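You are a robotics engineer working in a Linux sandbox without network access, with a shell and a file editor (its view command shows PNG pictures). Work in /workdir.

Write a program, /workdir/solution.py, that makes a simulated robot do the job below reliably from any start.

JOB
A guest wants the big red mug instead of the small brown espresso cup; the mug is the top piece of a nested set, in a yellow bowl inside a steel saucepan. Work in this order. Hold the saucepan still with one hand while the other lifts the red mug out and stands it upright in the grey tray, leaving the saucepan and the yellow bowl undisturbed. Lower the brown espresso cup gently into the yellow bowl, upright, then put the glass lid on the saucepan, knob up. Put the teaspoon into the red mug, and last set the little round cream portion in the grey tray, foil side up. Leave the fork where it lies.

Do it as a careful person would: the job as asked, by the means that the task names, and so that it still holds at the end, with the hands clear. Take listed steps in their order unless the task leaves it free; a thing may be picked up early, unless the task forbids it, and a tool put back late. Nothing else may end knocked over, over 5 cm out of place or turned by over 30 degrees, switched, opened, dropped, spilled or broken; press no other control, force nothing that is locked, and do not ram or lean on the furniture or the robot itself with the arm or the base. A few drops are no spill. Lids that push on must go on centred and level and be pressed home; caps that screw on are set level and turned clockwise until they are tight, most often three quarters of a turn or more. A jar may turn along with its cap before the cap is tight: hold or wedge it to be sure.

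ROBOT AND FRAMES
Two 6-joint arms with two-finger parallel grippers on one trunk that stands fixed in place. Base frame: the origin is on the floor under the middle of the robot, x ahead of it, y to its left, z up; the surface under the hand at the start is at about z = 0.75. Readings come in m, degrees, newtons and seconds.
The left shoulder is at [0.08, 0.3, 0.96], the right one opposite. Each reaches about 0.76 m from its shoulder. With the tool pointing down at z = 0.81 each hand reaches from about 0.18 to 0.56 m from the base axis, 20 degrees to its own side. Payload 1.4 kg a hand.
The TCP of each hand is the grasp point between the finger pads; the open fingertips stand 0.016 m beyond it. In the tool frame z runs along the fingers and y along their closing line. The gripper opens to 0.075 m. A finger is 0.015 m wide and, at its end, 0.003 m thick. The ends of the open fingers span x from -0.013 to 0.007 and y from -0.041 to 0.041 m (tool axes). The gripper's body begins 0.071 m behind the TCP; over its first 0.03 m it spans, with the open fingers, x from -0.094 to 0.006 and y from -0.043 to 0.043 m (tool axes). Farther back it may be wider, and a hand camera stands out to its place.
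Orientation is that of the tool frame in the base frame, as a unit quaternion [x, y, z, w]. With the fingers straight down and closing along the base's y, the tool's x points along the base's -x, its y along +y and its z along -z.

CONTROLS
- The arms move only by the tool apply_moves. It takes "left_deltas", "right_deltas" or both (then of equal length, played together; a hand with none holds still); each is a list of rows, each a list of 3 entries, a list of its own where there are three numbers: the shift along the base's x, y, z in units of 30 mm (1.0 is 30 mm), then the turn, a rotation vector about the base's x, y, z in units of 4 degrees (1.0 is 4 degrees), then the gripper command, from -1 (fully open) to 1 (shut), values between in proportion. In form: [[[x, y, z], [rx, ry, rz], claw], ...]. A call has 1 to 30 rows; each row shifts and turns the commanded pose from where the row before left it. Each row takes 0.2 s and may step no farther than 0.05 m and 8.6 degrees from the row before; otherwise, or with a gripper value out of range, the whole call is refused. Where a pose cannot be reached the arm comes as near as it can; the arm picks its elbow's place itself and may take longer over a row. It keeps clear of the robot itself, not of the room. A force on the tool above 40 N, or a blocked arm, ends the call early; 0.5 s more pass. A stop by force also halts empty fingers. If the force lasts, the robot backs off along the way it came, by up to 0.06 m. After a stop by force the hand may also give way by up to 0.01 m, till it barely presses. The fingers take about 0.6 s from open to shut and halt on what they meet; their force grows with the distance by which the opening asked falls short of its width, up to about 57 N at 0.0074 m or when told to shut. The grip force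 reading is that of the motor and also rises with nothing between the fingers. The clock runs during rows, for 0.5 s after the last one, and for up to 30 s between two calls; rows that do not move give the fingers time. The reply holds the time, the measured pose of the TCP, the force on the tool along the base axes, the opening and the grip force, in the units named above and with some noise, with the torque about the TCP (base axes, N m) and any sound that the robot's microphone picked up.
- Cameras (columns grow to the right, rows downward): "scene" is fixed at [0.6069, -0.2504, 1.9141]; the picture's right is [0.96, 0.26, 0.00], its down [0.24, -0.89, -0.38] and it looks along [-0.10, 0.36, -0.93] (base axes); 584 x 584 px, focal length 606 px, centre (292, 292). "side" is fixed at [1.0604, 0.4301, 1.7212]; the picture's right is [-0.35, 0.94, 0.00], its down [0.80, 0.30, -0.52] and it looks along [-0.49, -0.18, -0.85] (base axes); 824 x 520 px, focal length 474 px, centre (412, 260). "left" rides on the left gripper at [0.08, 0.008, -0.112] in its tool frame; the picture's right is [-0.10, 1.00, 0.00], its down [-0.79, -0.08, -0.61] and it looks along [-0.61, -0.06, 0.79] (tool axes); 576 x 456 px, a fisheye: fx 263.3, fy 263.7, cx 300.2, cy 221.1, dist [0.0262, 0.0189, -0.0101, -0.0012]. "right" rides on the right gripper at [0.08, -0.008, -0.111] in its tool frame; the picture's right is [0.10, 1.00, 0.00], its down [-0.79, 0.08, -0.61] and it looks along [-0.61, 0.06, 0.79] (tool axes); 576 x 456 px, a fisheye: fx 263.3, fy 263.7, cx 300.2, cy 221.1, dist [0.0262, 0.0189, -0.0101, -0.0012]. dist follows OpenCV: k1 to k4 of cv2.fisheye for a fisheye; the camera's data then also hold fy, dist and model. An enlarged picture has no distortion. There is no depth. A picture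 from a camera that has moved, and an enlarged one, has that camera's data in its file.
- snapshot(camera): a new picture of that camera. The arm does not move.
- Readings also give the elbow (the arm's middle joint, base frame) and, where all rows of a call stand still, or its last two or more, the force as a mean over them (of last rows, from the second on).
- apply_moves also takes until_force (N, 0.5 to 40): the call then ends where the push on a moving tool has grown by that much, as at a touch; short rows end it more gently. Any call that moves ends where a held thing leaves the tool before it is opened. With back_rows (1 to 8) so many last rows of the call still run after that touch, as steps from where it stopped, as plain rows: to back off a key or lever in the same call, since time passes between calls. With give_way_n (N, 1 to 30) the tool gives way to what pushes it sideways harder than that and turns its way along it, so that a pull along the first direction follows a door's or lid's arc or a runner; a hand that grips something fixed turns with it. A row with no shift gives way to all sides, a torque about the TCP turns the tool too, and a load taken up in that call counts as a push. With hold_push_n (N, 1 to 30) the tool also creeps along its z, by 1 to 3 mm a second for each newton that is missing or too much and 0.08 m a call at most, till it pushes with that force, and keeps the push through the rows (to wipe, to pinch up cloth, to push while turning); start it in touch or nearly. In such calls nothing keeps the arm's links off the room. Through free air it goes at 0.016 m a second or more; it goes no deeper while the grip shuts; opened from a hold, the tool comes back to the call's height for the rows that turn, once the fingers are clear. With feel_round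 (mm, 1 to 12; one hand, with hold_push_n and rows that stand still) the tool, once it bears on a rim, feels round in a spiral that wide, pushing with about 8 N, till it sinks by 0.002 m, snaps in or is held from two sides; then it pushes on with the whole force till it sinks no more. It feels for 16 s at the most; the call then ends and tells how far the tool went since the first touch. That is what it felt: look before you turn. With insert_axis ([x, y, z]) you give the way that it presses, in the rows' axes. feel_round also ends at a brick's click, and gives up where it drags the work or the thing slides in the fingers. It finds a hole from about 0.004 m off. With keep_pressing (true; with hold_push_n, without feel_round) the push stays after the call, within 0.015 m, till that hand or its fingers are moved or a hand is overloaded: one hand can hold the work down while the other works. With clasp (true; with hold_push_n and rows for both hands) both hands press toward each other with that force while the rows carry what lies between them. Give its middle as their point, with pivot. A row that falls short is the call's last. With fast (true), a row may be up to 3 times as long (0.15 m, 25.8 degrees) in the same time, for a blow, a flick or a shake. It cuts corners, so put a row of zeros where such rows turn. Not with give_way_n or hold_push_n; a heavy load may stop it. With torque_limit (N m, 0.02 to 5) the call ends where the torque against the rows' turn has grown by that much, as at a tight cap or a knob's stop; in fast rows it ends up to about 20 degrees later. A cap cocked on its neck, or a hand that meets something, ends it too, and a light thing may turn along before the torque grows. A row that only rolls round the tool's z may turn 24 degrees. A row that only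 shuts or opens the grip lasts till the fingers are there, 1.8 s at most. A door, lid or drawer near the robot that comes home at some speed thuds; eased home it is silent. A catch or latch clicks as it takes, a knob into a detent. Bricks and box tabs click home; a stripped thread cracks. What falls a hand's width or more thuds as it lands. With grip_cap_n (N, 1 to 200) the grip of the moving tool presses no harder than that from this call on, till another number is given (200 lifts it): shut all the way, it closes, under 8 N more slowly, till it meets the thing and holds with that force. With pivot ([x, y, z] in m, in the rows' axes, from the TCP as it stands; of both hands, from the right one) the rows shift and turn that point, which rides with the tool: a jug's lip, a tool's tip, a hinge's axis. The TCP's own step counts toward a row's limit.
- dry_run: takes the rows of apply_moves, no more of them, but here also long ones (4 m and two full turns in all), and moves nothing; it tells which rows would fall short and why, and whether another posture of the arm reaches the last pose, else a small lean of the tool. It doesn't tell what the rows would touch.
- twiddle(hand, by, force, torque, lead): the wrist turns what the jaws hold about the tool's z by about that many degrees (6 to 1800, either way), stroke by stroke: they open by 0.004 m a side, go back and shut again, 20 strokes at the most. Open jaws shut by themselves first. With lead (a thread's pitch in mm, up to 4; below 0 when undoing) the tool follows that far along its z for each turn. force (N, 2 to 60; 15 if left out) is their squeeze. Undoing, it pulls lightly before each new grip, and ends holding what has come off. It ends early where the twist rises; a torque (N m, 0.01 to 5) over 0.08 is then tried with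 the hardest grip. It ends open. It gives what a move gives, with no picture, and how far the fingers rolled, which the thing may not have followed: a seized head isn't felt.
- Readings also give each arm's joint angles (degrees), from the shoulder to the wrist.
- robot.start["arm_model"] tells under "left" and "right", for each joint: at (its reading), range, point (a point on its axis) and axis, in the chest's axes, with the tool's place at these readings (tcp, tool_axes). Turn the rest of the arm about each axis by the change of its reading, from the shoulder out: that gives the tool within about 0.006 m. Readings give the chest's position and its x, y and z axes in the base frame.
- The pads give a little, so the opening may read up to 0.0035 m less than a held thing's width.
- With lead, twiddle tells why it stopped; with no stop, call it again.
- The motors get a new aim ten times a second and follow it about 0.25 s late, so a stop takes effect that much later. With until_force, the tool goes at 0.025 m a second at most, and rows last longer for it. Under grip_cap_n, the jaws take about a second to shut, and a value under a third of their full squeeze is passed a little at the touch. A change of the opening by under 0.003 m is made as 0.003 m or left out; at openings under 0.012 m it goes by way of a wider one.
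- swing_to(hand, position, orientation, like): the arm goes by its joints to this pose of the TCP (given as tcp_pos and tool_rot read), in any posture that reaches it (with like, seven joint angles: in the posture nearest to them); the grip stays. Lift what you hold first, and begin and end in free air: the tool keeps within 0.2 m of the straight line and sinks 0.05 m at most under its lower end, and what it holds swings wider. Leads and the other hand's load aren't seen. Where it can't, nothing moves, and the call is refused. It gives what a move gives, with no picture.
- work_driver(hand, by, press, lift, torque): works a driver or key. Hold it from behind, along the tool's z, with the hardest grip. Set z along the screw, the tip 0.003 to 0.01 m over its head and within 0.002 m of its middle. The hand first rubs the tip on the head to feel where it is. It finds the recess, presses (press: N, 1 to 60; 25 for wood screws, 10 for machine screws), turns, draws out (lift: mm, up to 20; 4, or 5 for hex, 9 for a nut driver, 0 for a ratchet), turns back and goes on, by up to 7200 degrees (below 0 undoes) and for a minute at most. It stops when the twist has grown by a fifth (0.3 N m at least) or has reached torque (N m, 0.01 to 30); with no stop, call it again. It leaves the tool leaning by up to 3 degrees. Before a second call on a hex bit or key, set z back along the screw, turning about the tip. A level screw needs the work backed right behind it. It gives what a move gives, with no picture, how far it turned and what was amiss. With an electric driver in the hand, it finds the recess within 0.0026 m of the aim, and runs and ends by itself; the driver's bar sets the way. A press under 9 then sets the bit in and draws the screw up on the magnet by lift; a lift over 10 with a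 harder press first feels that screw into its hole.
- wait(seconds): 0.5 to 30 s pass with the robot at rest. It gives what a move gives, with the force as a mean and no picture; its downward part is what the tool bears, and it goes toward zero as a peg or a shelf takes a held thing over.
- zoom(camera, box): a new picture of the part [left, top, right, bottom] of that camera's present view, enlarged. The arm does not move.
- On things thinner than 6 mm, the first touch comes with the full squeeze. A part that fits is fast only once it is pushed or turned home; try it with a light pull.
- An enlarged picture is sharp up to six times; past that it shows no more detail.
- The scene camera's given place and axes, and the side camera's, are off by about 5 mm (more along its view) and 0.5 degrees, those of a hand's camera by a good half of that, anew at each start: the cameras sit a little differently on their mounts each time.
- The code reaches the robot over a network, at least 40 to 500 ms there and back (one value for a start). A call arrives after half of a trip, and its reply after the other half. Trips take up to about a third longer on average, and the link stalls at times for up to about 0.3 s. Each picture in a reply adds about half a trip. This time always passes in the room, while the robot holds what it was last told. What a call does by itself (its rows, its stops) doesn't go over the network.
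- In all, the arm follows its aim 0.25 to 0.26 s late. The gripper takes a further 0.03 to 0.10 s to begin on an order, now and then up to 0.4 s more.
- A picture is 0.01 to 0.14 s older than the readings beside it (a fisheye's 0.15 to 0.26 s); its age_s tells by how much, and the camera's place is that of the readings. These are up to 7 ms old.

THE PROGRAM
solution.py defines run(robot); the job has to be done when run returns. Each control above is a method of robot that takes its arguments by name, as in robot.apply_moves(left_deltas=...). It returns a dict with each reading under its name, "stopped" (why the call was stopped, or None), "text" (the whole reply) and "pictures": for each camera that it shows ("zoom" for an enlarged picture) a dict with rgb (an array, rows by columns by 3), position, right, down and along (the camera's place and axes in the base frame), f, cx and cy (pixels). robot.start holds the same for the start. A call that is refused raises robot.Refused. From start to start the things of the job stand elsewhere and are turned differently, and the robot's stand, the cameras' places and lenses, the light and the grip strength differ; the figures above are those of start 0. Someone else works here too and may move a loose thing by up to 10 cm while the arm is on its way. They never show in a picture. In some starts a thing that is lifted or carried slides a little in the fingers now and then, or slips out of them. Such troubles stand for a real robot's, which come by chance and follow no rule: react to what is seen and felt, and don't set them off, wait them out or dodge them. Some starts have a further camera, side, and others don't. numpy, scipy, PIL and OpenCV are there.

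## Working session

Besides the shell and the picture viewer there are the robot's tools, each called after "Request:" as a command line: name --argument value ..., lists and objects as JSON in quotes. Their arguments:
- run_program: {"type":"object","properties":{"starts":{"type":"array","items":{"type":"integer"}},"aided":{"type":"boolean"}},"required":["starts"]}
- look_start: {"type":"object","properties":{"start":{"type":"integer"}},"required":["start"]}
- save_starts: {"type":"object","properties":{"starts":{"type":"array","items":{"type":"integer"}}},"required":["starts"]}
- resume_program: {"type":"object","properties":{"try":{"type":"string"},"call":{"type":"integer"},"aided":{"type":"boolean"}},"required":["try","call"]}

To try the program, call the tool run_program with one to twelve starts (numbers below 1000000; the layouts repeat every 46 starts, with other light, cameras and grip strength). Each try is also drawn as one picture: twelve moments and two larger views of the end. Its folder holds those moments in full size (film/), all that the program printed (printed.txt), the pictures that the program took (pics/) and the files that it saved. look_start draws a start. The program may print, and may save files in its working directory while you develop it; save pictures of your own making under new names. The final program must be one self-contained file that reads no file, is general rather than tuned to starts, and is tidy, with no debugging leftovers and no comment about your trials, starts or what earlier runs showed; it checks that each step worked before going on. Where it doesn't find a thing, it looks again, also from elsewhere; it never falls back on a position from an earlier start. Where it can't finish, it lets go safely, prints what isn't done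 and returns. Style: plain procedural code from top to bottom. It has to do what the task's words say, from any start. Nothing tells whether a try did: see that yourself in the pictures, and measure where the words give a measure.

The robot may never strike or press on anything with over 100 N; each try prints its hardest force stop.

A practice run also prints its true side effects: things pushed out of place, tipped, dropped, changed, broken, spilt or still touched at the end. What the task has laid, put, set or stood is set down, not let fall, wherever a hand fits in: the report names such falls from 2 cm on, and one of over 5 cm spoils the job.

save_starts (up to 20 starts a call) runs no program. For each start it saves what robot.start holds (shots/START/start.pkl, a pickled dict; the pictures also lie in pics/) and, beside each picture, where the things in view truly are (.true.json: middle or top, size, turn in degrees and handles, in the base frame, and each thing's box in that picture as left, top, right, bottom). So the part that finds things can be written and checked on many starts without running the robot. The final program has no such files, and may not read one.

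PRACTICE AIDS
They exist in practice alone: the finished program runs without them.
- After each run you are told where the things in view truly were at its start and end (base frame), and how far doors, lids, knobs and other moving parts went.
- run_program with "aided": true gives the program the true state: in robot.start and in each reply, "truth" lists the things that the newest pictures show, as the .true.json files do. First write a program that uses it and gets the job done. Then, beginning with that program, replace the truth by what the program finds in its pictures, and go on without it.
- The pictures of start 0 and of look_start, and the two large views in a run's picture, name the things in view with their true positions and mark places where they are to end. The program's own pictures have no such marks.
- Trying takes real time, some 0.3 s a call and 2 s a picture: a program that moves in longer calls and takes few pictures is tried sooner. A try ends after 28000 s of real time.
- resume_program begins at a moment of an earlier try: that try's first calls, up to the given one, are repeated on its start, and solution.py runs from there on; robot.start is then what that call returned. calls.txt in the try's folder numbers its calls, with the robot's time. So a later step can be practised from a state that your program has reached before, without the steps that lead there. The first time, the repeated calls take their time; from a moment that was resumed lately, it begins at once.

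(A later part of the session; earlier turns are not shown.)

```bash
cd /workdir; cat dev/p4_plan.py dev/p5_grips.py
```

```text
# ---------------------------------------------------------------- planning
# Each thing's frame has its origin under its axis and its x along its handle.
# For keeping clear, a thing is a few upright walls: from, to, radius of the ring, half thickness, height.

TRAY_CORNERS = [(.098, .108), (-.098, .108), (-.098, -.108), (.098, -.108)]
WALLS = {
    'pan': [((0, 0), (0, 0), .086, .004, .093), ((.09, 0), (.245, 0), 0, .012, .097)],
    'mug': [((0, 0), (0, 0), .037, .003, .095), ((.045, 0), (.07, 0), 0, .008, .085)],
    'cup': [((0, 0), (0, 0), .029, .002, .06), ((.035, 0), (.052, 0), 0, .005, .055)],
    'lid': [((0, 0), (0, 0), 0, .021, .058), ((0, 0), (0, 0), 0, .09, .012), ((0, 0), (0, 0), 0, .05, .026)],
    'cream': [((0, 0), (0, 0), 0, .021, .019)],
    'spoon': [((-.06, 0), (.055, 0), 0, .012, .009)],
    'tray': [(TRAY_CORNERS[k - 1], TRAY_CORNERS[k], 0, .005, .028) for k in range(4)],
}

OUTLINE = {
    'mug': np.r_[ring(.039, 0, 8), [(.078, 0, .035), (.06, 0, .02)]],
    'cup': np.r_[ring(.024, 0, 8), ring(.031, .035, 8), [(.057, 0, .035)]],
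    'lid': ring(.09, 0, 16),
    'cream': ring(.02, 0, 8),
    'spoon': np.array([(.064, 0, .007), (.04, .013, .005), (.04, -.013, .005), (0, 0, .005)]),
}


JAWS = {'pan': .05, 'mug': .03, 'cup': OPEN, 'lid': OPEN, 'spoon': .03, 'cream': .06}    # opening before the grip
DESCENT = {'mug': (.075, .04), 'cup': (.125, .08, .035), 'lid': (.06, .035), 'spoon': (.125, .08, .04),
           'cream': (.08, .04)}    # heights over the goal at which to look


def hand_balls(width):
    """Centres (tool frame) and radii of balls that fill the hand, the fingertips first."""
    y = width / 2
    finger = [(-.003, y + .002, .011, .004), (-.002, y + .005, -.012, .006), (-.024, y + .005, -.012, .006),
              (-.002, y + .012, -.04, .01), (-.05, y + .012, -.04, .01),
              (-.004, y + .018, -.064, .013), (-.082, y + .018, -.064, .013),
              (-.017, .021, -.09, .026), (-.07, .021, -.09, .026)]
    rest = [(-.044, 0, -.135, .035), (-.044, 0, -.18, .042), (.04, 0, -.115, .01), (.08, 0, -.112, .018)]
    balls = np.array([(x, side * y, z, r) for x, y, z, r in finger for side in (1, -1)] + rest)
    return balls[:, :3], balls[:, 3]


def room(points, radii, skip=()):
    """Least distance of each set of balls from the platform and the things (skip names things or single walls)."""
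    x, y, z = np.moveaxis(points, -1, 0)
    apart = [(np.maximum(x - .175, np.abs(y) - .425), z - .89)]
    for name, T in THING.items():
        for k, (a, b, radius, thick, height) in enumerate(WALLS.get(name, [])):
            if name in skip or (name, k) in skip:
                continue
            a, b = apply(T, np.array([(*a, height), (*b, height)]))
            dx, dy = b[:2] - a[:2]
            along = np.clip(((x - a[0]) * dx + (y - a[1]) * dy) / (dx * dx + dy * dy + 1e-12), 0, 1)
            across = np.abs(np.hypot(x - a[0] - along * dx, y - a[1] - along * dy) - radius) - thick
            apart.append((across, z - max(a[2], b[2])))
    distance = np.min([np.where((across > 0) & (above > 0), np.hypot(across, above), np.maximum(across, above))
                       for across, above in apart], 0)
    return (distance - radii).min(-1)


def hand_room(hand, tools, width, skip=()):
    """Least distance of hand and forearm from the things, the table and the other hand."""
    centres, radii = hand_balls(width)
    arm = arm_points(hand, inverse(hand, tools)[0])
    points = np.concatenate([apply(tools, centres), arm[..., 2:3, :], arm[..., 1:3, :].mean(-2, keepdims=True)], -2)
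    radii = np.r_[radii, .04, .04]
    other = 'left' if hand == 'right' else 'right'
    least = np.minimum(room(points, radii, skip), (points[..., 6:, 2] - radii[6:]).min(-1) - TABLE)
    if HAND[other]['holds']:
        centres, sizes = hand_balls(opening(other))
        arm = arm_points(other, inverse(other, tool(other))[0])
        centres = np.r_[apply(tool(other), centres), arm[1:], [arm[1:3].mean(0)]]
        between = length(points[..., None, :] - centres) - np.r_[sizes, [.07] * 4] - radii[:, None]
        least = np.minimum(least, between.min((-1, -2)) - .05)
    return least


def merit(hand, tools, width, skip=(), lift=.05):
    """Up to 1 for tool poses with a straight wrist, far from obstacles and joint limits; -9 for useless ones."""
    q, spare = inverse(hand, as_read(hand, tools))
    spare = np.minimum(spare, inverse(hand, as_read(hand, shift(z=lift) @ tools))[1])
    usable = spare > 0
    space = np.zeros(spare.shape)
    space[usable] = hand_room(hand, tools[usable], width, skip)
    value = np.minimum(np.tanh(np.abs(space) / .015), np.tanh(np.abs(spare) / .15))
    return np.where(usable & (space > 0), value - .3 * q[..., 4] ** 2 - .06 * q[..., 5] ** 2, -9.)


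def pick_merit(hand, name, grips, width):
    skip = (name, int(name == 'pan')) if width else name
    return merit(hand, THING[name] @ grips, width, [skip], .035)


def place_merit(hand, name, tools):
    return merit(hand, tools, JAWS[name], [name], DESCENT[name][0])


def shortlist(hand, name, goals, goal_cost, where_it_lies=True):
    """The grips that suit the pick best, each with its cost up to the best goal that it allows."""
    grips, grip_cost = GRIPS[name]
    good = np.argsort(grip_cost - pick_merit(hand, name, grips, JAWS[name]))[:150]
    if not where_it_lies:
        good = np.random.default_rng(0).permutation(len(grips))[:40]
    places = place_merit(hand, name, goals[:, None] @ grips[good]) - goal_cost[:, None]
    return grips[good], grip_cost[good] - places.max(0)


def choose(name, goals, goal_cost, hands=SIDE):
    """The merit of the best way to bring a thing to one of its goals, the hand for it, its grips and their costs."""
    options = []
    for hand in hands:
        grips, cost = shortlist(hand, name, goals, goal_cost)
        options.append(((pick_merit(hand, name, grips, JAWS[name]) - cost).max(), hand, grips, cost))
    dbg('choose', name, [(o[1], round(o[0], 2)) for o in options])  # DBG
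    return max(options, key=lambda option: option[0])


def crossing(hand, start, end, upright):
    """Path between two raised poses along which the joints turn evenly and a held thing stays upright."""
    q0, q1 = np.clip(inverse(hand, as_read(hand, np.array([start, end])))[0], LOWEST, HIGHEST)
    sweep = length(gap(start, end)[:3]) + .1 * abs(q1[0] - q0[0])
    part = eased(sweep, .8 * np.abs(q1 - q0).max(), .02 if upright is not None else .03)
    path = corrected(hand, forward(hand, q0 + np.outer(part, q1 - q0)))
    path[:, 2, 3] = start[2, 3] + part * (end[2, 3] - start[2, 3])
    if upright is not None:
        thing = path @ np.linalg.inv(upright)
        path = nudge(path, gap(thing, levelled(thing)) * (np.minimum(4 * part * (1 - part) * 3, 1))[:, None])
    return path


def clearance(hand, tools):
    """Least distance of the arm and of what it holds from everything else."""
    name = HAND[hand]['holds']
    space = np.minimum(hand_room(hand, tools, opening(hand), [name]), tools[..., 2, 3] - TABLE - .03)
    if name:
        points = apply(tools @ np.linalg.inv(HAND[hand]['grip']), OUTLINE[name])
        space = np.min([space, room(points, 0, [name]), points[..., 2].min(-1) - TABLE], 0)
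    return space


def lookout(hand, hover, name):
    """The pose nearest to hover from which the hand's camera sees a thing well."""
    dip, back, up, swing = combos(np.radians(np.arange(0, 41, 10)), np.arange(0, .16, .03), [0, .03], [-9, -6, 0, 6, 9])
    x, y = (hover[:2, 3] - arm_base(hand)[:2]) / length(hover[:2, 3] - arm_base(hand)[:2])
    poses = swung(hand, swing) @ nudge(hover, np.c_[-back * x, -back * y, up, -dip * y, dip * x, 0 * up])
    value = 6 * in_sight(hand, poses, name) - 2 * np.abs(dip - .35) - 3 * (back + up) - np.abs(swing) / 30
    value += np.minimum(50 * clearance(hand, poses), 2) + np.minimum(20 * inverse(hand, as_read(hand, poses))[1], 1)
    return poses[value.argmax()]


def within_reach(hand, T):
    """The pose drawn in toward the arm as far as is needed to reach it with ease."""
    inward = (arm_base(hand) - T[:3, 3]) * [1, 1, 0]
    poses = shift(*np.outer(inward / length(inward), np.arange(0, .08, .005))) @ T
    return poses[np.minimum(inverse(hand, as_read(hand, poses))[1], .04).argmax()]


def travel(hand, target, within=.004, margin=.045):
    """Go up as far as needed, across and down to a pose."""
    h = HAND[hand]
    name, start = h['holds'], tool(hand)
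    for height in np.arange(min(start[2, 3], target[2, 3]), 1.08, .015):
        high = [within_reach(hand, shift(z=height - T[2, 3]) @ T) if height > T[2, 3] else T for T in (start, target)]
        across = crossing(hand, *high, h['grip'] if name and name != 'spoon' else None)
        fine = np.concatenate([across, nudge(across[:-1], gap(across[:-1], across[1:]) / 2), high[:1]])
        space = clearance(hand, fine).min()
        if space > margin:
            break
    dbg('travel', hand, 'height %.3f space %.3f' % (height, space))  # DBG
    up = line(start, high[0], .02)[:None if high[0][2, 3] > start[2, 3] else 0]
    drive(hand, np.concatenate([up, across]))
    if high[1][2, 3] > target[2, 3]:
        drive(hand, line(high[1], target, .02))
    settle(hand, target, within)


def park(hand):
    """Swing the arm out to its side, clear of the fixed cameras' view. What it holds stays over the table."""
    base, now = arm_base(hand), tool(hand)
    place = shift(*(base + [.03, .36 * SIDE[hand], .02])) @ pointing(85 * SIDE[hand], 30)
    if HAND[hand]['holds']:
        swing = 30 * SIDE[hand] - np.degrees(inverse(hand, now)[0][0])
        places = swung(hand, swing) @ shift(z=np.arange(0, .15, .01)) @ now
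        place = places[np.minimum(clearance(hand, places), .03).argmax()]
    if length(gap(tool(hand), place)[:3]) > .05:
        travel(hand, place, within=.03)


def backed(T, back, up):
    """A tool pose drawn back along the fingers and raised."""
    return shift(z=up) @ T @ shift(z=-back)


# ---------------------------------------------------------------- grips and goals
# A grip is a tool pose in the thing's frame, a goal a pose of the thing. Each comes with a cost.

CUP_OUT = .075


def pan_grips():
    """Across the handle's end, leaning back and aside to leave room for the other arm."""
    along, pitch, aside = combos([.225, .21, .195], np.arange(-10, 41, 5), [-24, -12, 0, 12, 24])
    grips = shift(along, 0, .087) @ spin('x', aside) @ pointing(180, pitch)
    return grips, (40 - pitch) / 100 + (.225 - along) * 5 + (aside / 45) ** 2


def mug_grips():
    """Pinches of the wall, away from the handle."""
    around, side, pitch = combos(np.arange(40, 321, 10), [90, -90], np.arange(30, 73, 3))
    grips = spin('z', around) @ shift(.037, 0, .084) @ pointing(side, pitch)
    return grips, ((pitch - 25) / 45) ** 2 + .2 * (np.abs(around - 180) > 120)


def cup_grips():
    """Across the body, with the handle clear of the jaws."""
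    askew, flip, pitch = combos(np.arange(-50, 51, 10), [0, 180], np.arange(5, 51, 5))
    return shift(z=.046) @ pointing(askew + flip, pitch), np.abs(pitch - 20) / 100 + (askew / 90) ** 2


def lid_grips():
    """Across the knob; for a lid that is too far for that, with the fingertips only."""
    towards, pitch, short = combos(np.arange(0, 360, 5), np.arange(30, 71, 2), np.arange(0, .025, .004))
    grips = shift(z=.052) @ pointing(towards, pitch) @ shift(.003, 0, -short)
    return grips, np.abs(pitch - 40) / 200 + 25 * short + .25 * (short > .005)


def over_table(tips, height):
    """Tool poses with the fingertips' middle over the given places and their lowest corner at a height."""
    return shift(z=height + .01 * np.abs(tips[:, 2, 0])) @ tips @ shift(.003, 0, -.016)


def spoon_grips():
    """Where the handle arches clear of the table, and rather with the bowl on the camera's side."""
    towards, pitch = combos([0, 180], np.arange(-45, 46, 5))
    return over_table(shift(-.021) @ pointing(towards, pitch), 0.), np.abs(pitch) / 100 + .5 * (towards == 0)


def cream_grips():
    towards, pitch = combos(np.arange(0, 360, 10), np.arange(-50, 51, 5))
    return over_table(pointing(towards, pitch), .006), np.abs(pitch - 10) / 100


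GRIPS = dict(pan=pan_grips(), mug=mug_grips(), cup=cup_grips(), lid=lid_grips(), spoon=spoon_grips(), cream=cream_grips())


def free_spots(name, spots, margin):
    space = room(apply(spots, OUTLINE[name]), 0, [name])
    return spots[space > min(margin, space.max() - 1e-6)], np.exp(-space[space > min(margin, space.max() - 1e-6)] / .015)


def table_spots(name):
    x, y, yaw = combos(np.arange(.32, .6, .05), np.arange(-.3, .51, .08), np.arange(0, 360, 20))
    spots = shift(x, y, TABLE) @ spin('z', yaw)
    return free_spots(name, spots[(apart(spots, THING['tray']) > .16) & (apart(spots, THING['pan']) > .1)], .04)


def tray_spots(name, inset):
    x, y, yaw = combos(np.linspace(-1, 1, 5), np.linspace(-1, 1, 5), np.arange(0, 360, 15))
    return free_spots(name, THING['tray'] @ shift(x * (.098 - inset), y * (.108 - inset), .003) @ spin('z', yaw), .012)


def goals_of(name):
    yaws = spin('z', np.arange(0, 360, 10))
    if name == 'mug':    # rather within easy reach of the hand that will bring the spoon
        spots, cost = tray_spots('mug', .065)
        nearer = arm_base('left' if THING['spoon'][1, 3] > 0 else 'right')
        return spots, cost + 5 * np.maximum(0, length(spots[:, :2, 3] - nearer[:2]) - .55)
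    if name == 'cup':    # at the bowl's lowest place, with the handle on the low side, so that the bowl does not roll
        lean = bowl_lean()
        spots = shift(*CUP_OUT * lean) @ THING['pan'] @ yaws @ shift(z=NESTED['cup'])
        return spots, (length(lean) - spots[:, :3, 0] @ lean) ** 2 * 6
    if name == 'lid':
        return THING['pan'] @ yaws @ shift(z=NESTED['lid']), np.zeros(len(yaws))
    if name == 'cream':
        return tray_spots('cream', .04)
    towards, lean, roll, short = combos(np.arange(0, 360, 15), [0, 10, 20], np.arange(0, 360, 30), [0, .006, .012])
    axis = THING['mug'] @ shift(z=.052) @ spin('z', towards) @ spin('y', 90 + lean)
    return axis @ shift(-.018 - short) @ spin('x', roll) @ shift(z=-.005), (20 - lean) / 200 + 15 * short


def stops(name, goals):
    """Places on the table where a thing can be set down to be taken again, with a grip that suits its goals."""
    spots, cost = table_spots(name)
    onward = []
    for hand in SIDE:
        grips, grip_cost = shortlist(hand, name, *goals, False)
        onward.append((merit(hand, spots[:, None] @ grips, JAWS[name], [name]) - grip_cost).max(1))
    return spots, cost - np.max(onward, 0) + apart(spots, THING[name])
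```

```bash
cd /workdir; cat dev/p6_job.py; cat dev/dbg.py; cat dev/env.py dev/ed.py dev/build.py
```

```text
# ---------------------------------------------------------------- taking and setting down

SQUEEZE = {'pan': 25, 'mug': 200, 'cup': 25, 'lid': 200, 'spoon': 200, 'cream': 6}    # N; 200 is the full grip
HELD = {'pan': (.012, .032), 'mug': (.002, .014), 'cup': (.052, .068), 'lid': (.03, .045), 'spoon': (.004, .018),
        'cream': (.025, .045)}    # opening while the thing is held
WEIGHT = {'mug': 3., 'cup': 1., 'lid': 3., 'spoon': .2, 'cream': .1}


def holding(hand, name):
    return HELD[name][0] < opening(hand) < HELD[name][1]


def best_grip(hand, name, grips, cost, width):
    value = pick_merit(hand, name, grips, width) - cost
    dbg('grip', hand, name, 'value %.2f' % value.max(), np.degrees(inverse(hand, as_read(hand, THING[name] @ grips[value.argmax()]))[0]).round())  # DBG
    if value.max() < -5:
        raise Trouble('the %s hand has no way to the %s' % (hand, name))
    return THING[name] @ grips[value.argmax()]


def feel_for_table(hand, name, target):
    """Set the fingertips on the table beside a flat thing. The first touch tells the height, a new look the place."""
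    touch_down(hand, shift(z=.016) @ target)
    HAND[hand]['offset'][2] += target[2, 3] - tool(hand)[2, 3]
    drive(hand, line(tool(hand), shift(z=.01) @ tool(hand), .005))
    locate(hand, glance(hand), name, .008, height_known=True)
    glide(hand, shift(z=.008) @ target, .006, .0015)
    touch_down(hand, shift(z=.002) @ target)


def reach_for(hand, name, grips, cost, width):
    """Bring the fingers, opened to width, to the best of the grips, looking again at each stage of the way."""
    first = best_grip(hand, name, grips, cost, width)
    set_jaws(hand, OPEN)
    travel(hand, within_reach(hand, backed(first, .07, .045)))
    picture = glance(hand)
    if HAND[hand]['gauged'] < .75:
        gauge_mount(hand, picture)
    locate(hand, picture, name, .014)
    set_jaws(hand, width)
    change = length(gap(first, THING[name] @ grips)[:, 3:])
    target = best_grip(hand, name, grips, cost + .4 * change + 9 * (change > .7), width)
    if length(gap(first, target)[3:]) > .1:
        glide(hand, backed(target, .06, .03))
        locate(hand, glance(hand), name, .007)
    for back, up in ((.035, .025), (.012, .018)) if name == 'spoon' else ((.035, .025), (.012, .014), (0, 0)):
        glide(hand, backed(target, back, up), .008)
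        if locate(hand, glance(hand), name, .004) > .012:
            raise Trouble('the %s has moved' % name)
    if name == 'spoon':
        feel_for_table(hand, name, target)
    else:
        settle(hand, target, .0015)


def take(hand, name, grips, cost):
    reach_for(hand, name, grips, cost, JAWS[name])
    if name == 'pan':    # meet the handle slowly, or the mug rocks
        set_jaws(hand, 0, 5)
    set_jaws(hand, 0, SQUEEZE[name])
    if not holding(hand, name):
        raise Trouble('the %s is not between the fingers' % name)
    HAND[hand].update(holds=name, grip=np.linalg.inv(THING[name]) @ tool(hand))


def lift(hand):
    """Take up the weight, go straight up, and then level the thing on the way out."""
    name, start = HAND[hand]['holds'], tool(hand)
    drive(hand, line(start, shift(z=.012) @ start, .004), load=WEIGHT[name])
    drive(hand, line(tool(hand), shift(z=.04) @ start, .006))
    if name == 'mug':
        upright = gap(THING[name], levelled(THING[name]))
        inward = arm_base(hand)[:2] - start[:2, 3]
        drive(hand, line(tool(hand), nudge(start, np.r_[.045 * inward, .1, upright[3:]]), .008))
    if not holding(hand, name):
        raise Trouble('the %s has slipped out' % name)
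    check_hold(hand, glance(hand), .004)


def touch_down(hand, target):
    """Lower the hand, then let the arm bear less and less of its load until it sinks no more."""
    drive(hand, line(tool(hand), target, .004), free=False)
    q = inverse(hand, as_read(hand, target))[0]
    unit = sag(hand, q, 1.) / (forward(hand, q) - forward(hand, q + sag(hand, q, 1.)))[2, 3]
    behind = 0.
    for depth in np.arange(.004, .05, .004):
        q = inverse(hand, as_read(hand, shift(z=behind - depth) @ target))[0]
        aim = corrected(hand, forward(hand, q + unit * behind))
        drive(hand, aim[None], free=False)
        behind = max(0., tool(hand)[2, 3] - aim[2, 3])
        if behind > .005 + .0012 * HAND[hand]['load']:
            dbg('touched', 'early %.1f' % ((tool(hand) - target)[2, 3] * 1e3), NOW[hand + '_ft_force'])  # DBG
            return
    raise Trouble('the %s hand finds nothing under it' % hand)


def let_go(hand):
    h = HAND[hand]
    name = h['holds']
    if name != 'pan':
        THING[name] = carried(hand)
        h.update(way=np.zeros(6), bias=h['bias'] * (h['load'] < 2), load=0.)
        drive(hand, tool(hand)[None], free=False)
    set_jaws(hand, JAWS[name])
    h.update(holds=None, grip=None)
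    drive(hand, line(tool(hand), backed(tool(hand), .012, .014), .005))
    drive(hand, line(tool(hand), backed(tool(hand), .03, .04), .012))


def seat_lid(hand, goal):
    """Set the lid down, and lift and shift it until the scene camera shows it centred."""
    h = HAND[hand]
    for _ in range(4):
        bias = h['bias'].copy()
        touch_down(hand, goal @ h['grip'])
        h['offset'][2] += goal[2, 3] - carried(hand)[2, 3]
        from_above(hand, .003)
        dbg('lid off', np.round(gap(goal, carried(hand))[:3] * 1e3, 1))  # DBG
        dbg_true('lid', 'pan')  # DBG
        if apart(goal, carried(hand)) < .004:
            return
        h['bias'] = bias
        glide(hand, shift(z=.02) @ goal @ h['grip'], .005, .0015)
    touch_down(hand, goal @ h['grip'])


def put(hand, goals, cost, mark):
    """Carry what the hand holds to the best of the goals and set it down, guided by the sight of mark."""
    h = HAND[hand]
    name = h['holds']
    value = place_merit(hand, name, goals @ h['grip']) - cost
    goal = goals[value.argmax()]
    dbg('put', name, 'value %.2f' % value.max(), goal[:3, 3], np.degrees(inverse(hand, goal @ h['grip'])[0]).round())  # DBG
    if value.max() < -5:
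        raise Trouble('no place for the %s is within reach' % name)
    for stage, height in enumerate(DESCENT[name] if mark else [.05]):
        hover = shift(z=height) @ goal @ h['grip']
        if stage:
            glide(hand, hover, .008)
        else:
            travel(hand, lookout(hand, hover, mark) if mark == 'mug' else hover)
        picture = glance(hand)
        check_hold(hand, picture, .003)
        if mark and (not stage or in_sight(hand, tool(hand), mark) > (.5 if mark == 'mug' else .15)):
            locate(hand, picture, mark, .005 if stage else .014)
        if mark == 'mug' and not stage:
            travel(hand, shift(z=height) @ goal @ h['grip'], margin=.02)
    if name in ('mug', 'lid'):
        from_above(hand, .006)
    dbg('tilts', name, 'true', _TILT.get(name), 'believed %.0f' % tilt(carried(hand)))  # DBG
    glide(hand, shift(z=.02 if name == 'lid' else .012) @ goal @ h['grip'], .006, .0015)
    if mark == 'mug':
        drive(hand, line(tool(hand), goal @ h['grip'], .004), free=False)
    elif mark and name == 'lid':
        seat_lid(hand, goal)
    else:
        touch_down(hand, goal @ h['grip'])
    let_go(hand)


def draw_near(hand):
    """Slide what the fingertips hold over the table toward the arm."""
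    inward = (arm_base(hand) - tool(hand)[:3, 3]) * [1, 1, 0]
    drive(hand, line(tool(hand), shift(*.065 * inward / length(inward)) @ tool(hand), .005), free=False)
    let_go(hand)


# ---------------------------------------------------------------- the job

STEPS = {'mug': 'stand the red mug in the tray', 'cup': 'lower the espresso cup into the yellow bowl',
         'lid': 'put the lid on the saucepan', 'spoon': 'put the teaspoon into the mug',
         'cream': 'set the cream portion in the tray'}
TRIES = 4    # for each step
MARKS = {'mug': 'tray', 'cup': 'pan', 'lid': 'pan', 'spoon': 'mug', 'cream': 'tray'}


def holder(name):
    return next((hand for hand in SIDE if HAND[hand]['holds'] == name), None)


def survey():
    """Take the arms out of the way and look for everything that can be seen. What isn't found is forgotten."""
    for hand in SIDE:
        if HAND[hand]['holds'] != 'pan' and not attempt(park, hand):
            attempt(recover, hand)
    for name in TOPS:
        if holder(name) or hidden(name) or name == 'spoon' and spoon_in_mug():
            continue
        if not attempt(find, name):
            THING.pop(name, None)
            if name in ('pan', 'tray'):
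                return


def in_place(name):
    if not {name, MARKS[name]} <= set(THING) or holder(name):
        return False
    if name == 'lid':
        return apart(THING['lid'], THING['pan']) < .006 and tilt(THING['lid']) < 3.5
    if name == 'spoon':
        return tilt(THING['spoon']) > 40
    return in_pan(name) if name == 'cup' else in_tray(THING[name], .02)


def hold_pan():
    """Take the pan's handle with the hand that is farther from the tray, and keep that wrist to its own side."""
    hand = max(SIDE, key=lambda hand: apart(shift(*arm_base(hand)), THING['tray']))
    grips, cost = GRIPS['pan']
    wrists = THING['pan'] @ grips @ shift(z=-.17)
    take(hand, 'pan', grips, cost - 4 * SIDE[hand] * wrists[:, 1, 3])
    find('mug')    # it settles when the pan is touched


def work_on(name):
    """Do the step for one thing, or what has to come before it."""
    if not {name, MARKS[name], 'pan', 'tray'} <= set(THING):
        raise Trouble('not all that the step needs has been found')
    if name == 'spoon':
        EMPTY['mouth'] = mug_mouth()
    goals, hand = goals_of(name), holder(name)
    if not hand:
        if name == 'mug' and in_pan('mug') and not holder('pan'):
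            hold_pan()
        free = [hand for hand in SIDE if not HAND[hand]['holds']]
        value, hand, grips, cost = choose(name, *goals, free)
        if value < (.4 if name == 'spoon' else -5):
            value, hand, grips, cost = choose(name, *stops(name, goals), free)
        take(hand, name, grips, cost)
        if name == 'lid' and apart(tool(hand), THING['lid']) > .007 and apart(tool(hand), shift(*arm_base(hand))) > .68:
            return draw_near(hand)
        lift(hand)
    if place_merit(hand, name, goals[0] @ HAND[hand]['grip']).max() > 0:
        put(hand, *goals, MARKS[name])
    else:
        put(hand, *stops(name, goals), None)
    if holder('pan'):
        let_go(holder('pan'))


def recover(hand):
    """After trouble: open fingers that have lost their hold, get up and away, and forget the last corrections."""
    h = HAND[hand]
    call('wait', seconds=.5)
    if h['holds'] and not holding(hand, h['holds']):
        THING[h['holds']] = carried(hand)
        h.update(holds=None, grip=None)
    if h['holds'] == 'pan':
        return
    h['load'] = WEIGHT.get(h['holds'], 0.)
    if not h['holds'] and h['claw'] > .9:
        set_jaws(hand, min(OPEN, opening(hand) + .025))
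    if clearance(hand, tool(hand)[None])[0] < .04:
        drive(hand, line(tool(hand), backed(tool(hand), .02, .04), .008), free=False)
    h.update(offset=np.zeros(3), twist=np.eye(4))


def attempt(action, *arguments):
    """Whether an action went through without trouble."""
    try:
        action(*arguments)
    except (Trouble, ROBOT.Refused) as trouble:
        print('Trouble:', trouble)
        dbg('TROUBLE', trouble)  # DBG
        return False
    return True


def empty(hand):
    """Set down whatever the hand still holds on a free part of the table, and take the arm away."""
    name = HAND[hand]['holds']
    if name and name != 'pan':
        attempt(put, hand, *table_spots(name), None)
    if HAND[hand]['holds']:
        let_go(hand)
    park(hand)


def run(robot):
    global ROBOT
    ROBOT = robot
    NOW.update(robot.start)
    for hand in SIDE:
        wake(hand)
        gauge_mount(hand, robot.start['pictures'][hand])
    tries = dict.fromkeys(STEPS, 0)
    while True:
        survey()
        dbg_true(*TOPS, 'bowl')  # DBG
        dbg_end()  # DBG
        to_do = [name for name in STEPS if not in_place(name)]
        if not to_do or tries[to_do[0]] == TRIES:
            break
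        tries[to_do[0]] += 1
        dbg('=====', to_do[0])  # DBG
        if not attempt(work_on, to_do[0]):
            for hand in SIDE:
                attempt(recover, hand)
    for hand in SIDE:
        attempt(empty, hand)
    for name in to_do:
        print('Not done:', STEPS[name])


import pickle as _pickle, time as _time
np.set_printoptions(precision=3, suppress=True, linewidth=200)
_LOG = []
_N = [0]
_TRUTH = {}
_NAMES = {'saucepan': 'pan', 'red mug': 'mug', 'yellow bowl': 'bowl', 'spoon tray': 'tray', 'espresso cup': 'cup',
          'saucepan lid': 'lid', 'teaspoon': 'spoon', 'cream portion': 'cream', 'fork': 'fork'}
def dbg(*a):
    with open('dbg.txt', 'a') as f: print('[%d %.0fs]' % (_N[0], NOW.get('time', 0)), *a, file=f)
def dbg_truth(reply):
    for t in reply.get('truth', []):
        n = _NAMES[t['name']]
        off = {'pan': (-.083, -.0485), 'mug': (-.0195, -.0475), 'cup': (-.013, -.03)}.get(n, (0, -t['size'][2] / 2))
        T = shift(*t['centre']) @ spin('z', t['yaw'])
        if n == 'mug' and t['tilt'] == 7: T = T @ spin('y', t['tilt'])
        _TILT[n] = t['tilt']
        _TRUTH[n] = T @ shift(off[0], 0, off[1])
def dbg_call(control, arguments, reply):
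    _N[0] += 1
    dbg_truth(reply)
    extra = [l for l in reply['text'].split('\n') if l and not l.startswith(('left_', 'right_', 'chest', 'time', 'stops so far', 'truth')) and 'allow a turn' not in l]
    if control == 'apply_moves' and (extra or reply['stopped']): dbg('!!', reply['stopped'], [e[:250] for e in extra])
def dbg_drive(hand, n, miss, free):
    h = HAND[hand]; T = reading(hand); q = inverse(hand, T)[0]
    dq = np.degrees(inverse(hand, h['aim'])[0] - q)
    _LOG.append(dict(kind='drive', hand=hand, n=n, miss=miss, free=free, q=q, dq=dq, way=h['way'].copy(), load=h['load'], holds=h['holds'], F=NOW[hand + '_ft_force']))
    if VERBOSE: dbg(' drive', hand[0], n, 'at', np.round(tool(hand)[:3, 3], 4), 'miss', np.round(miss[:3] * 1e3, 1), np.round(np.degrees(miss[3:]), 1), 'bias', np.round(h['bias'][:3] * 1e3), 'elb %.0f' % np.degrees(q[2]), 'F', NOW[hand + '_ft_force'], '' if free else 'contact')
def dbg_keep(kind, **k):
    import copy
    _LOG.append(dict(kind=kind, call=_N[0], truth=copy.deepcopy(_TRUTH), THING=copy.deepcopy(THING), HAND=copy.deepcopy(HAND), NOW={a: b for a, b in NOW.items() if a.startswith(('left_', 'right_'))}, **copy.deepcopy(k)))
def dbg_end():
    dbg_sheet()
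    _pickle.dump(_LOG, open('log.pkl', 'wb'))
VERBOSE = True
_FIT = {}
def dbg_fit(view, name, px, seen, good, miss):
    _FIT.update(view=view, name=name, px=px, seen=seen, good=good, miss=miss)
def dbg_draw(label='', crop=True, size=400):
    f = _FIT; im = np.clip(f['view']['rgb'][..., ::-1], 0, 255).astype(np.uint8)
    im = np.where(f['view']['seen'][..., None] > 0, im, im // 2 + np.uint8([50, 0, 0]))
    px = np.clip(f['px'], 0, im.shape[1::-1]); lo, hi = px.min(0), px.max(0); c = (lo + hi) / 2; r = max((hi - lo).max() / 2 + 25, 70) if crop else 290
    k = size / (2 * r); M = np.array([[k, 0, size / 2 - k * c[0]], [0, k, size / 2 - k * c[1]]])
    im = cv2.warpAffine(im, M, (size, size), flags=cv2.INTER_CUBIC)
    for p, s, g in zip(f['px'] * k + M[:, 2], f['seen'], f['good']):
        if np.abs(p).max() < 2000: cv2.circle(im, (int(p[0] * 16), int(p[1] * 16)), 14, (0, 255, 0) if g > .5 else (255, 0, 255) if s else (255, 200, 0), -1, cv2.LINE_AA, 4)
    cv2.putText(im, label, (3, size - 6), 0, .45, (0, 0, 0), 3); cv2.putText(im, label, (3, size - 6), 0, .45, (255, 255, 255), 1)
    return im
_SP = []
def dbg_spot(s): _SP.append(float(s))

_IMS = []
def dbg_look(hand, name, picture, guess, found, quality, doubt):
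    g = gap(guess, found); h = HAND.get(hand, dict(offset=(found - _TRUTH.get(name, found))[:3, 3]))
    dbg('LOOK' if doubt > 0 else 'HOLD', hand[0], name, 'doubt %.3f q %.2f' % (abs(doubt), quality), np.round(g[:3] * 1e3, 1), np.round(np.degrees(g[3:]), 1), 'offset', np.round(h['offset'] * 1e3), '#%d' % len(_IMS))
    _IMS.append(dbg_draw('%d %s %s %.2f' % (len(_IMS), hand[0], name, quality), size=260))
    dbg_keep('look', hand=hand, name=name, pic=picture, guess=guess, found=found, quality=quality, doubt=doubt)
def dbg_sheet():
    ims = list(_IMS)
    if not ims: return
    while len(ims) % 6: ims.append(0 * ims[0])
    cv2.imwrite('fits.jpg', np.vstack([np.hstack(ims[i:i + 6]) for i in range(0, len(ims), 6)]))
_SHOWN = {}
def dbg_true(*names):
    o = ''
    for n in names:
        if n in _TRUTH and (n not in _SHOWN or np.abs(_SHOWN[n] - _TRUTH[n])[:, 3].max() > .0015):
            if n in _SHOWN: o += ' | %s %s y%.0f t%s' % (n, np.round(_TRUTH[n][:3, 3], 4), heading(_TRUTH[n]), _TILT.get(n))
            _SHOWN[n] = _TRUTH[n].copy()
    if o: dbg('truth', o)
_TILT = {}
def dbg_vary():
    global CUP_OUT
    CUP_OUT = [.06, .08, .095][int(abs(NOW['left_tcp_pos'][0] + NOW['right_tcp_pos'][1] * 2) * 1e4) % 3]
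    dbg('vary', CUP_OUT)
import sys,time,glob,json,pickle
sys.path.insert(0,'/workdir/dev')
import os
exec(''.join(open('/workdir/dev/'+f).read() for f in('p1_base.py','dbg.py','p2_move.py','p3_see.py','p3b_find.py','p4_plan.py','p5_grips.py') if os.path.exists('/workdir/dev/'+f)))
def dbg(*a): pass
from logs import load
def sheet(ims,out,cols):
    while len(ims)%cols: ims.append(0*ims[0])
    cv2.imwrite(out,np.vstack([np.hstack(ims[i:i+cols]) for i in range(0,len(ims),cols)]))
def restore(e):
    NOW.update(e['NOW']);HAND.clear();HAND.update(e['HAND']);THING.clear();THING.update(e['THING'])
def zoom_at(d,k):
    from PIL import Image
    calls=[l for l in open('/workdir/runs/%s/calls.txt'%d) if 'zoom' in l]; idx={int(l.split()[0]):j for j,l in enumerate(calls)}
    f=sorted(glob.glob('/workdir/runs/%s/pics/*zoom.png'%d))[idx[k]]
    p=json.load(open(f[:-3]+'json')); p['rgb']=np.array(Image.open(f).convert('RGB')); return p
def sub(f,a,b):
    s=open('/workdir/dev/'+f).read(); assert s.count(a)==1,(f,a,s.count(a)); open('/workdir/dev/'+f,'w').write(s.replace(a,b))
def fun(f,name,new):
    import re
    s=open('/workdir/dev/'+f).read(); a=s.index('def %s('%name); m=re.search(r'\n\n\n(?=\S)',s[a:]); b=a+m.end() if m else len(s)
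    open('/workdir/dev/'+f,'w').write(s[:a]+(new.strip('\n')+('\n\n\n' if m else '\n') if new else '')+s[b:])
import sys,re
final='final' in sys.argv
parts=[a for a in sys.argv[1:] if a.endswith('.py')] or ['p3_see.py','p3b_find.py','p4_plan.py','p5_grips.py','p6_job.py']
s=''.join(open('/workdir/dev/'+f).read() for f in ['p1_base.py']+([] if final else ['dbg.py'])+['p2_move.py']+parts)
if final: s=''.join(l for l in s.splitlines(True) if '# DBG' not in l)
open('/workdir/solution.py','w').write(s); compile(s,'solution.py','exec'); print(len(s.splitlines()),'lines')
```

```bash
cd /workdir; ls runs | tail -30; ls runs/024_start33; for f in runs/024_start33/*.txt; do case $f in *dbg.txt|*calls.txt) ;; *) echo "== $f"; cut -c1-600 $f | head -30;; esac; done; grep -l "left the tool" runs/*/dbg.txt
```

```text
019_start493
019_start496
019_start499
019_start503
020_start1
020_start2
021_start10
021_start19
021_start25
021_start5
022_start10
022_start22
022_start25
022_start28
022_start33
022_start36
022_start4
022_start42
023_start1
023_start22
023_start4
023_start42
024_start1
024_start10
024_start22
024_start28
024_start3
024_start33
024_start36
024_start4
calls.txt
dbg.txt
film
film.png
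fits.jpg
log.pkl
pics
printed.txt
solution.py
== runs/024_start33/printed.txt
Trouble: stopped in row 9 (right hand): the held thing left the tool; the commanded pose is now the measured one
Trouble: the mug is nowhere to be seen
Trouble: not all that the step needs has been found
Trouble: the mug is nowhere to be seen
Trouble: not all that the step needs has been found
Trouble: the mug is nowhere to be seen
Trouble: not all that the step needs has been found
Trouble: the mug is nowhere to be seen
Not done: stand the red mug in the tray
Not done: lower the espresso cup into the yellow bowl
Not done: put the lid on the saucepan
Not done: put the teaspoon into the mug
Not done: set the cream portion in the tray
runs/014_start0/dbg.txt
runs/015_start0/dbg.txt
runs/021_start10/dbg.txt
runs/021_start5/dbg.txt
runs/022_start10/dbg.txt
runs/022_start22/dbg.txt
runs/022_start33/dbg.txt
runs/022_start36/dbg.txt
runs/023_start22/dbg.txt
runs/024_start3/dbg.txt
runs/024_start33/dbg.txt
```

```bash
cd /workdir; for r in 021_start10 021_start5 022_start10 022_start22 022_start33 022_start36 023_start22 024_start3 024_start33; do echo "== $r"; grep -E "left the tool|=====|truth" runs/$r/dbg.txt | grep -B1 -A3 "left the tool" | grep -v TROUBLE | cut -c1-230 | head -12; done
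```

```text
== 021_start10
[194 356s] ===== spoon
[211 390s] !! stopped in row 2 (left hand): the held thing left the tool; the commanded pose is now the measured one ['stopped in row 2 (left hand): the held thing left the tool; the commanded pose is now the measured one']
[224 404s] truth  | spoon [0.501 0.341 0.75 ] y-91 t0
[224 404s] ===== spoon
[247 449s] !! stopped in row 1 (left hand): the held thing left the tool; the commanded pose is now the measured one ['stopped in row 1 (left hand): the held thing left the tool; the commanded pose is now the measured one']
[259 464s] truth  | spoon [0.514 0.341 0.75 ] y-87 t0
[259 464s] ===== spoon
[283 508s] !! stopped in row 3 (left hand): the held thing left the tool; the commanded pose is now the measured one ['stopped in row 3 (left hand): the held thing left the tool; the commanded pose is now the measured one']
[295 522s] truth  | spoon [0.532 0.344 0.75 ] y-78 t0
== 021_start5
[209 347s] ===== spoon
[234 402s] !! stopped in row 5 (left hand): the held thing left the tool; the commanded pose is now the measured one ['stopped in row 5 (left hand): the held thing left the tool; the commanded pose is now the measured one']
[253 418s] truth  | spoon [ 0.389 -0.216  0.771] y-30 t18
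[253 418s] ===== spoon
[295 501s] truth  | mug [ 0.516 -0.226  0.754] y-168 t0 | spoon [ 0.502 -0.404  0.959] y-38 t92
== 022_start10
[193 358s] ===== spoon
[226 428s] !! stopped in row 6 (left hand): the held thing left the tool; the commanded pose is now the measured one ['stopped in row 6 (left hand): the held thing left the tool; the commanded pose is now the measured one']
[275 449s] truth  | spoon [ 0.406 -0.223  0.812] y167 t100
[275 449s] ===== spoon
[285 523s] ===== spoon
== 022_start22
[211 374s] ===== spoon
[231 413s] !! stopped in row 5 (left hand): the held thing left the tool; the commanded pose is now the measured one ['stopped in row 5 (left hand): the held thing left the tool; the commanded pose is now the measured one']
[243 430s] truth  | spoon [0.242 0.347 0.75 ] y-70 t0
[243 430s] ===== spoon
[260 468s] !! stopped in row 5 (left hand): the held thing left the tool; the commanded pose is now the measured one ['stopped in row 5 (left hand): the held thing left the tool; the commanded pose is now the measured one']
[272 484s] truth  | spoon [0.241 0.35  0.75 ] y-71 t0
[272 484s] ===== spoon
[290 523s] !! stopped in row 5 (left hand): the held thing left the tool; the commanded pose is now the measured one ['stopped in row 5 (left hand): the held thing left the tool; the commanded pose is now the measured one']
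[302 540s] truth  | spoon [0.239 0.35  0.75 ] y-68 t0
[302 540s] ===== spoon
[345 620s] truth  | spoon [0.319 0.333 0.75 ] y101 t0
== 022_start33
[160 297s] ===== lid
[180 336s] !! stopped in row 10 (left hand): the held thing left the tool; the commanded pose is now the measured one ['stopped in row 10 (left hand): the held thing left the tool; the commanded pose is now the measured one']
[192 350s] truth  | lid [0.784 0.408 0.75 ] y101 t0
[192 350s] ===== lid
[221 410s] truth  | lid [0.501 0.18  0.836] y61 t0
== 022_start36
[19 16s] ===== mug
[56 108s] !! stopped in row 8 (right hand): the held thing left the tool; the commanded pose is now the measured one ['stopped in row 8 (right hand): the held thing left the tool; the commanded pose is now the measured one']
[70 128s] truth  | mug [0.577 0.145 0.768] y177 t14 | bowl [0.555 0.132 0.753] y173 t22
[70 128s] ===== mug
[79 141s] ===== mug
== 023_start22
[37 62s] !! stopped in row 5 (left hand): the held thing left the tool; the commanded pose is now the measured one ['stopped in row 5 (left hand): the held thing left the tool; the commanded pose is now the measured one']
== 024_start3
[132 225s] ===== lid
[149 260s] !! stopped in row 17 (left hand): the held thing left the tool; the commanded pose is now the measured one ['stopped in row 17 (left hand): the held thing left the tool; the commanded pose is now the measured one']
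[162 276s] truth  | lid [0.77  0.317 0.75 ] y29 t0
[162 276s] ===== lid
[197 337s] truth  | lid [0.553 0.129 0.839] y-1 t2
== 024_start33
[19 16s] ===== mug
[65 114s] !! stopped in row 9 (right hand): the held thing left the tool; the commanded pose is now the measured one ['stopped in row 9 (right hand): the held thing left the tool; the commanded pose is now the measured one']
[122 135s] truth  | mug [0.526 0.171 0.765] y168 t57 | bowl [0.503 0.183 0.753] y176 t22
[122 135s] ===== mug
[173 191s] ===== mug
```

```bash
cd /workdir; grep -B14 -A1 "!! stopped" runs/022_start36/dbg.txt | cut -c1-200; echo; grep -B8 -A1 "!! stopped" runs/022_start33/dbg.txt | cut -c1-200; echo;  grep -B12 -A1 "!! stopped" runs/024_start33/dbg.txt | cut -c1-200; echo; grep -B4 -A3 "!! stopped" runs/023_start22/dbg.txt | cut -c1-200
```

```text
[42 87s]  drive r 6 at [0.53  0.092 0.909] miss [ 0.5  0.4 -1.2] [-0.5 -0.1 -0. ] bias [1. 1. 3.] elb 52 F [-5.4, -5.7, -0.3] 
[43 87s] LOOK r mug doubt 0.004 q 0.82 [-0.2 -1.7 -0.6] [-0.2  0.1 -0. ] offset [ -3. -15.  -5.] #14
[44 90s]  drive r 7 at [0.548 0.102 0.884] miss [-0.9 -1.5 -0.2] [ 0.1  0.1 -0.1] bias [1. 1. 2.] elb 44 F [-6.0, -4.7, -0.7] 
[45 90s] LOOK r mug doubt 0.004 q 0.77 [ 0.3 -3.1  0.4] [-0.2  0.2 -0. ] offset [ -3. -14.  -4.] #15
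[46 93s]  drive r 5 at [0.554 0.103 0.864] miss [ 2.1  1.6 -0.3] [ 0.5 -0.1  0.1] bias [ 1. -0.  2.] elb 43 F [-5.6, -4.3, 0.8] 
[47 94s]  drive r 2 at [0.558 0.106 0.867] miss [-2.  -1.1 -3.5] [-0.5  0.4 -0.1] bias [3. 1. 1.] elb 42 F [-2.4, -2.2, 0.7] 
[48 95s]  drive r 2 at [0.557 0.103 0.86 ] miss [-0.4  1.1  3.6] [ 0.2 -0.3  0.4] bias [ 1.  0. -2.] elb 42 F [-2.8, -3.0, 0.8] 
[49 96s]  drive r 2 at [0.556 0.104 0.86 ] miss [0.5 0.2 4. ] [ 0.3 -0.1 -0.4] bias [0. 1. 2.] elb 43 F [-2.6, -2.4, -2.4] 
[50 96s] LOOK r mug doubt 0.004 q 0.60 [ 0.  -2.8  0.9] [-0.6  1.3 -0. ] offset [ -4. -11.  -5.] #16
[51 99s]  drive r 3 at [0.559 0.106 0.866] miss [-2.6 -1.3 -2.2] [-0.7  0.3 -0. ] bias [3. 1. 1.] elb 39 F [-0.1, 2.4, -1.5] 
[52 100s]  drive r 2 at [0.557 0.103 0.861] miss [-0.7  1.8  2.6] [ 0.2 -0.1 -0.1] bias [-0. -0. -1.] elb 40 F [5.4, 4.5, -0.6] 
[53 101s]  drive r 2 at [0.556 0.106 0.866] miss [ 0.2 -1.3 -2.2] [ 0.2  0.2 -0. ] bias [-1.  2.  2.] elb 38 F [3.9, 3.0, -2.1] 
[54 102s] jaws right 0 0.0078 52.1
[55 105s]  drive r 6 at [0.557 0.106 0.876] miss [-0.7  0.3  1.8] [ 0.2 -0.3 -0. ] bias [3. 1. 1.] elb 36 F [-0.5, -0.5, -4.2] 
[56 108s] !! stopped in row 8 (right hand): the held thing left the tool; the commanded pose is now the measured one ['stopped in row 8 (right hand): the held thing left the tool; the commanded pose i
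[56 108s] TROUBLE stopped in row 8 (right hand): the held thing left the tool; the commanded pose is now the measured one

[172 325s]  drive l 5 at [0.77  0.411 0.805] miss [-0.6  0.  -3.5] [-0.1  0.3  0.1] bias [ 1. -0.  2.] elb 31 F [-14.0, -1.6, 2.3] 
[173 326s]  drive l 2 at [0.77  0.412 0.803] miss [-0.5 -0.7 -2. ] [-0.1  0.2 -0.2] bias [ 0. -0. -2.] elb 31 F [-3.0, 0.2, 1.9] 
[174 327s]  drive l 2 at [0.768 0.41  0.797] miss [1.2 1.1 4.1] [ 0.1 -0.4  0.2] bias [-0. -1. -4.] elb 32 F [-1.4, -0.6, 0.9] 
[175 328s]  drive l 3 at [0.767 0.41  0.798] miss [2.2 1.  3.1] [ 0.1 -0.8  0.2] bias [1. 0. 0.] elb 32 F [-11.3, -1.9, 0.1] 
[176 328s] LOOK l lid doubt 0.004 q 0.82 [0.9 0.8 1. ] [0.1 0.3 0. ] offset [ -7.  -3. -19.] #60
[177 330s]  drive l 3 at [0.769 0.411 0.801] miss [-0.4  0.7  0.5] [ 0.1 -0.1 -0. ] bias [ 0. -0. -2.] elb 29 F [2.9, -0.1, -0.1] 
[178 332s] jaws left 0 0.0403 52.7
[179 334s]  drive l 6 at [0.768 0.41  0.806] miss [1.8 0.4 6.7] [ 0.1 -0.9  0.2] bias [-0.  0. -1.] elb 29 F [-2.3, 0.6, -5.3] 
[180 336s] !! stopped in row 10 (left hand): the held thing left the tool; the commanded pose is now the measured one ['stopped in row 10 (left hand): the held thing left the tool; the commanded pose 
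[180 336s] TROUBLE stopped in row 10 (left hand): the held thing left the tool; the commanded pose is now the measured one

[55 98s]  drive r 2 at [0.514 0.171 0.859] miss [0.7 1.8 6.6] [ 0.3 -0.5 -0. ] bias [ 1. -1.  0.] elb 37 F [4.5, 5.2, -0.8] 
[56 98s] LOOK r mug doubt 0.004 q 0.68 [1.4 0.3 1.3] [-0.8  1.1 -0. ] offset [ -4.  -9. -14.] #16
[57 100s]  drive r 4 at [0.515 0.173 0.864] miss [-0.7 -0.8  1.9] [-0.3  0.3 -0.1] bias [2. 0. 0.] elb 31 F [-6.3, -6.5, -0.2] 
[58 101s]  drive r 2 at [0.516 0.172 0.866] miss [-1.7 -0.1 -0.1] [-0.   0.1  0.1] bias [ 1. -0.  2.] elb 30 F [3.5, 5.2, -0.3] 
[59 102s]  drive r 2 at [0.515 0.171 0.866] miss [-0.3  1.9  0.3] [ 0.4 -0.4  0.2] bias [-1. -1.  2.] elb 30 F [5.9, 5.6, -1.2] 
[60 103s] jaws right 0 0.0078 53.2
[61 105s]  drive r 6 at [0.514 0.172 0.881] miss [-1.3 -0.4 -3.8] [-0.1  0.5  0. ] bias [2. 0. 0.] elb 29 F [7.9, 8.9, -1.7] 
[62 107s]  drive r 7 at [0.512 0.171 0.9  ] miss [0.4 0.4 4.8] [ 0.4 -0.1  0.1] bias [ 0. -0. -3.] elb 22 F [-5.5, -5.5, -3.9] 
[63 111s]  drive r 14 at [0.494 0.149 0.963] miss [-2.1  0.9  2.5] [0.6 0.2 0.3] bias [1. 0. 1.] elb 35 F [0.6, 1.8, -3.1] 
[64 111s] HOLD r mug doubt 0.004 q 0.76 [ 1.4  0.4 -0. ] [ 0.5 -1.1 -0. ] offset [ -7. -10. -16.] #17
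[64 111s] put mug value 0.84 [ 0.407 -0.121  0.753] [ 18.  13. 126.  -7. -14. -11.]
[64 111s] travel right height 1.046 space 0.046
[65 114s] !! stopped in row 9 (right hand): the held thing left the tool; the commanded pose is now the measured one ['stopped in row 9 (right hand): the held thing left the tool; the commanded pose i
[65 114s] TROUBLE stopped in row 9 (right hand): the held thing left the tool; the commanded pose is now the measured one

[34 57s]  drive l 1 at [0.234 0.372 0.768] miss [ 0.  -1.  -2.2] [ 0.1  0.1 -0.2] bias [1. 1. 2.] elb 138 F [-1.2, 1.3, 3.6] contact
[35 58s]  drive l 1 at [0.233 0.373 0.768] miss [-3.6 -2.1 -6. ] [-0.5  0.7  0.2] bias [1. 1. 2.] elb 138 F [-0.3, -1.0, 8.6] contact
[35 58s] touched early -1.9 [-0.3, -1.0, 8.6]
[36 60s] jaws left 0 0.0127 16.5
[37 62s] !! stopped in row 5 (left hand): the held thing left the tool; the commanded pose is now the measured one ['stopped in row 5 (left hand): the held thing left the tool; the commanded pose is n
[37 62s] TROUBLE stopped in row 5 (left hand): the held thing left the tool; the commanded pose is now the measured one
[39 64s] jaws left 0.025 0.0251 0.1
[40 67s]  drive l 12 at [0.239 0.372 0.839] miss [ 0.6 -0.8  0.4] [ 0.1 -0.2  0.1] bias [0. 0. 0.] elb 132 F [-0.7, 0.4, -1.4] contact
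```

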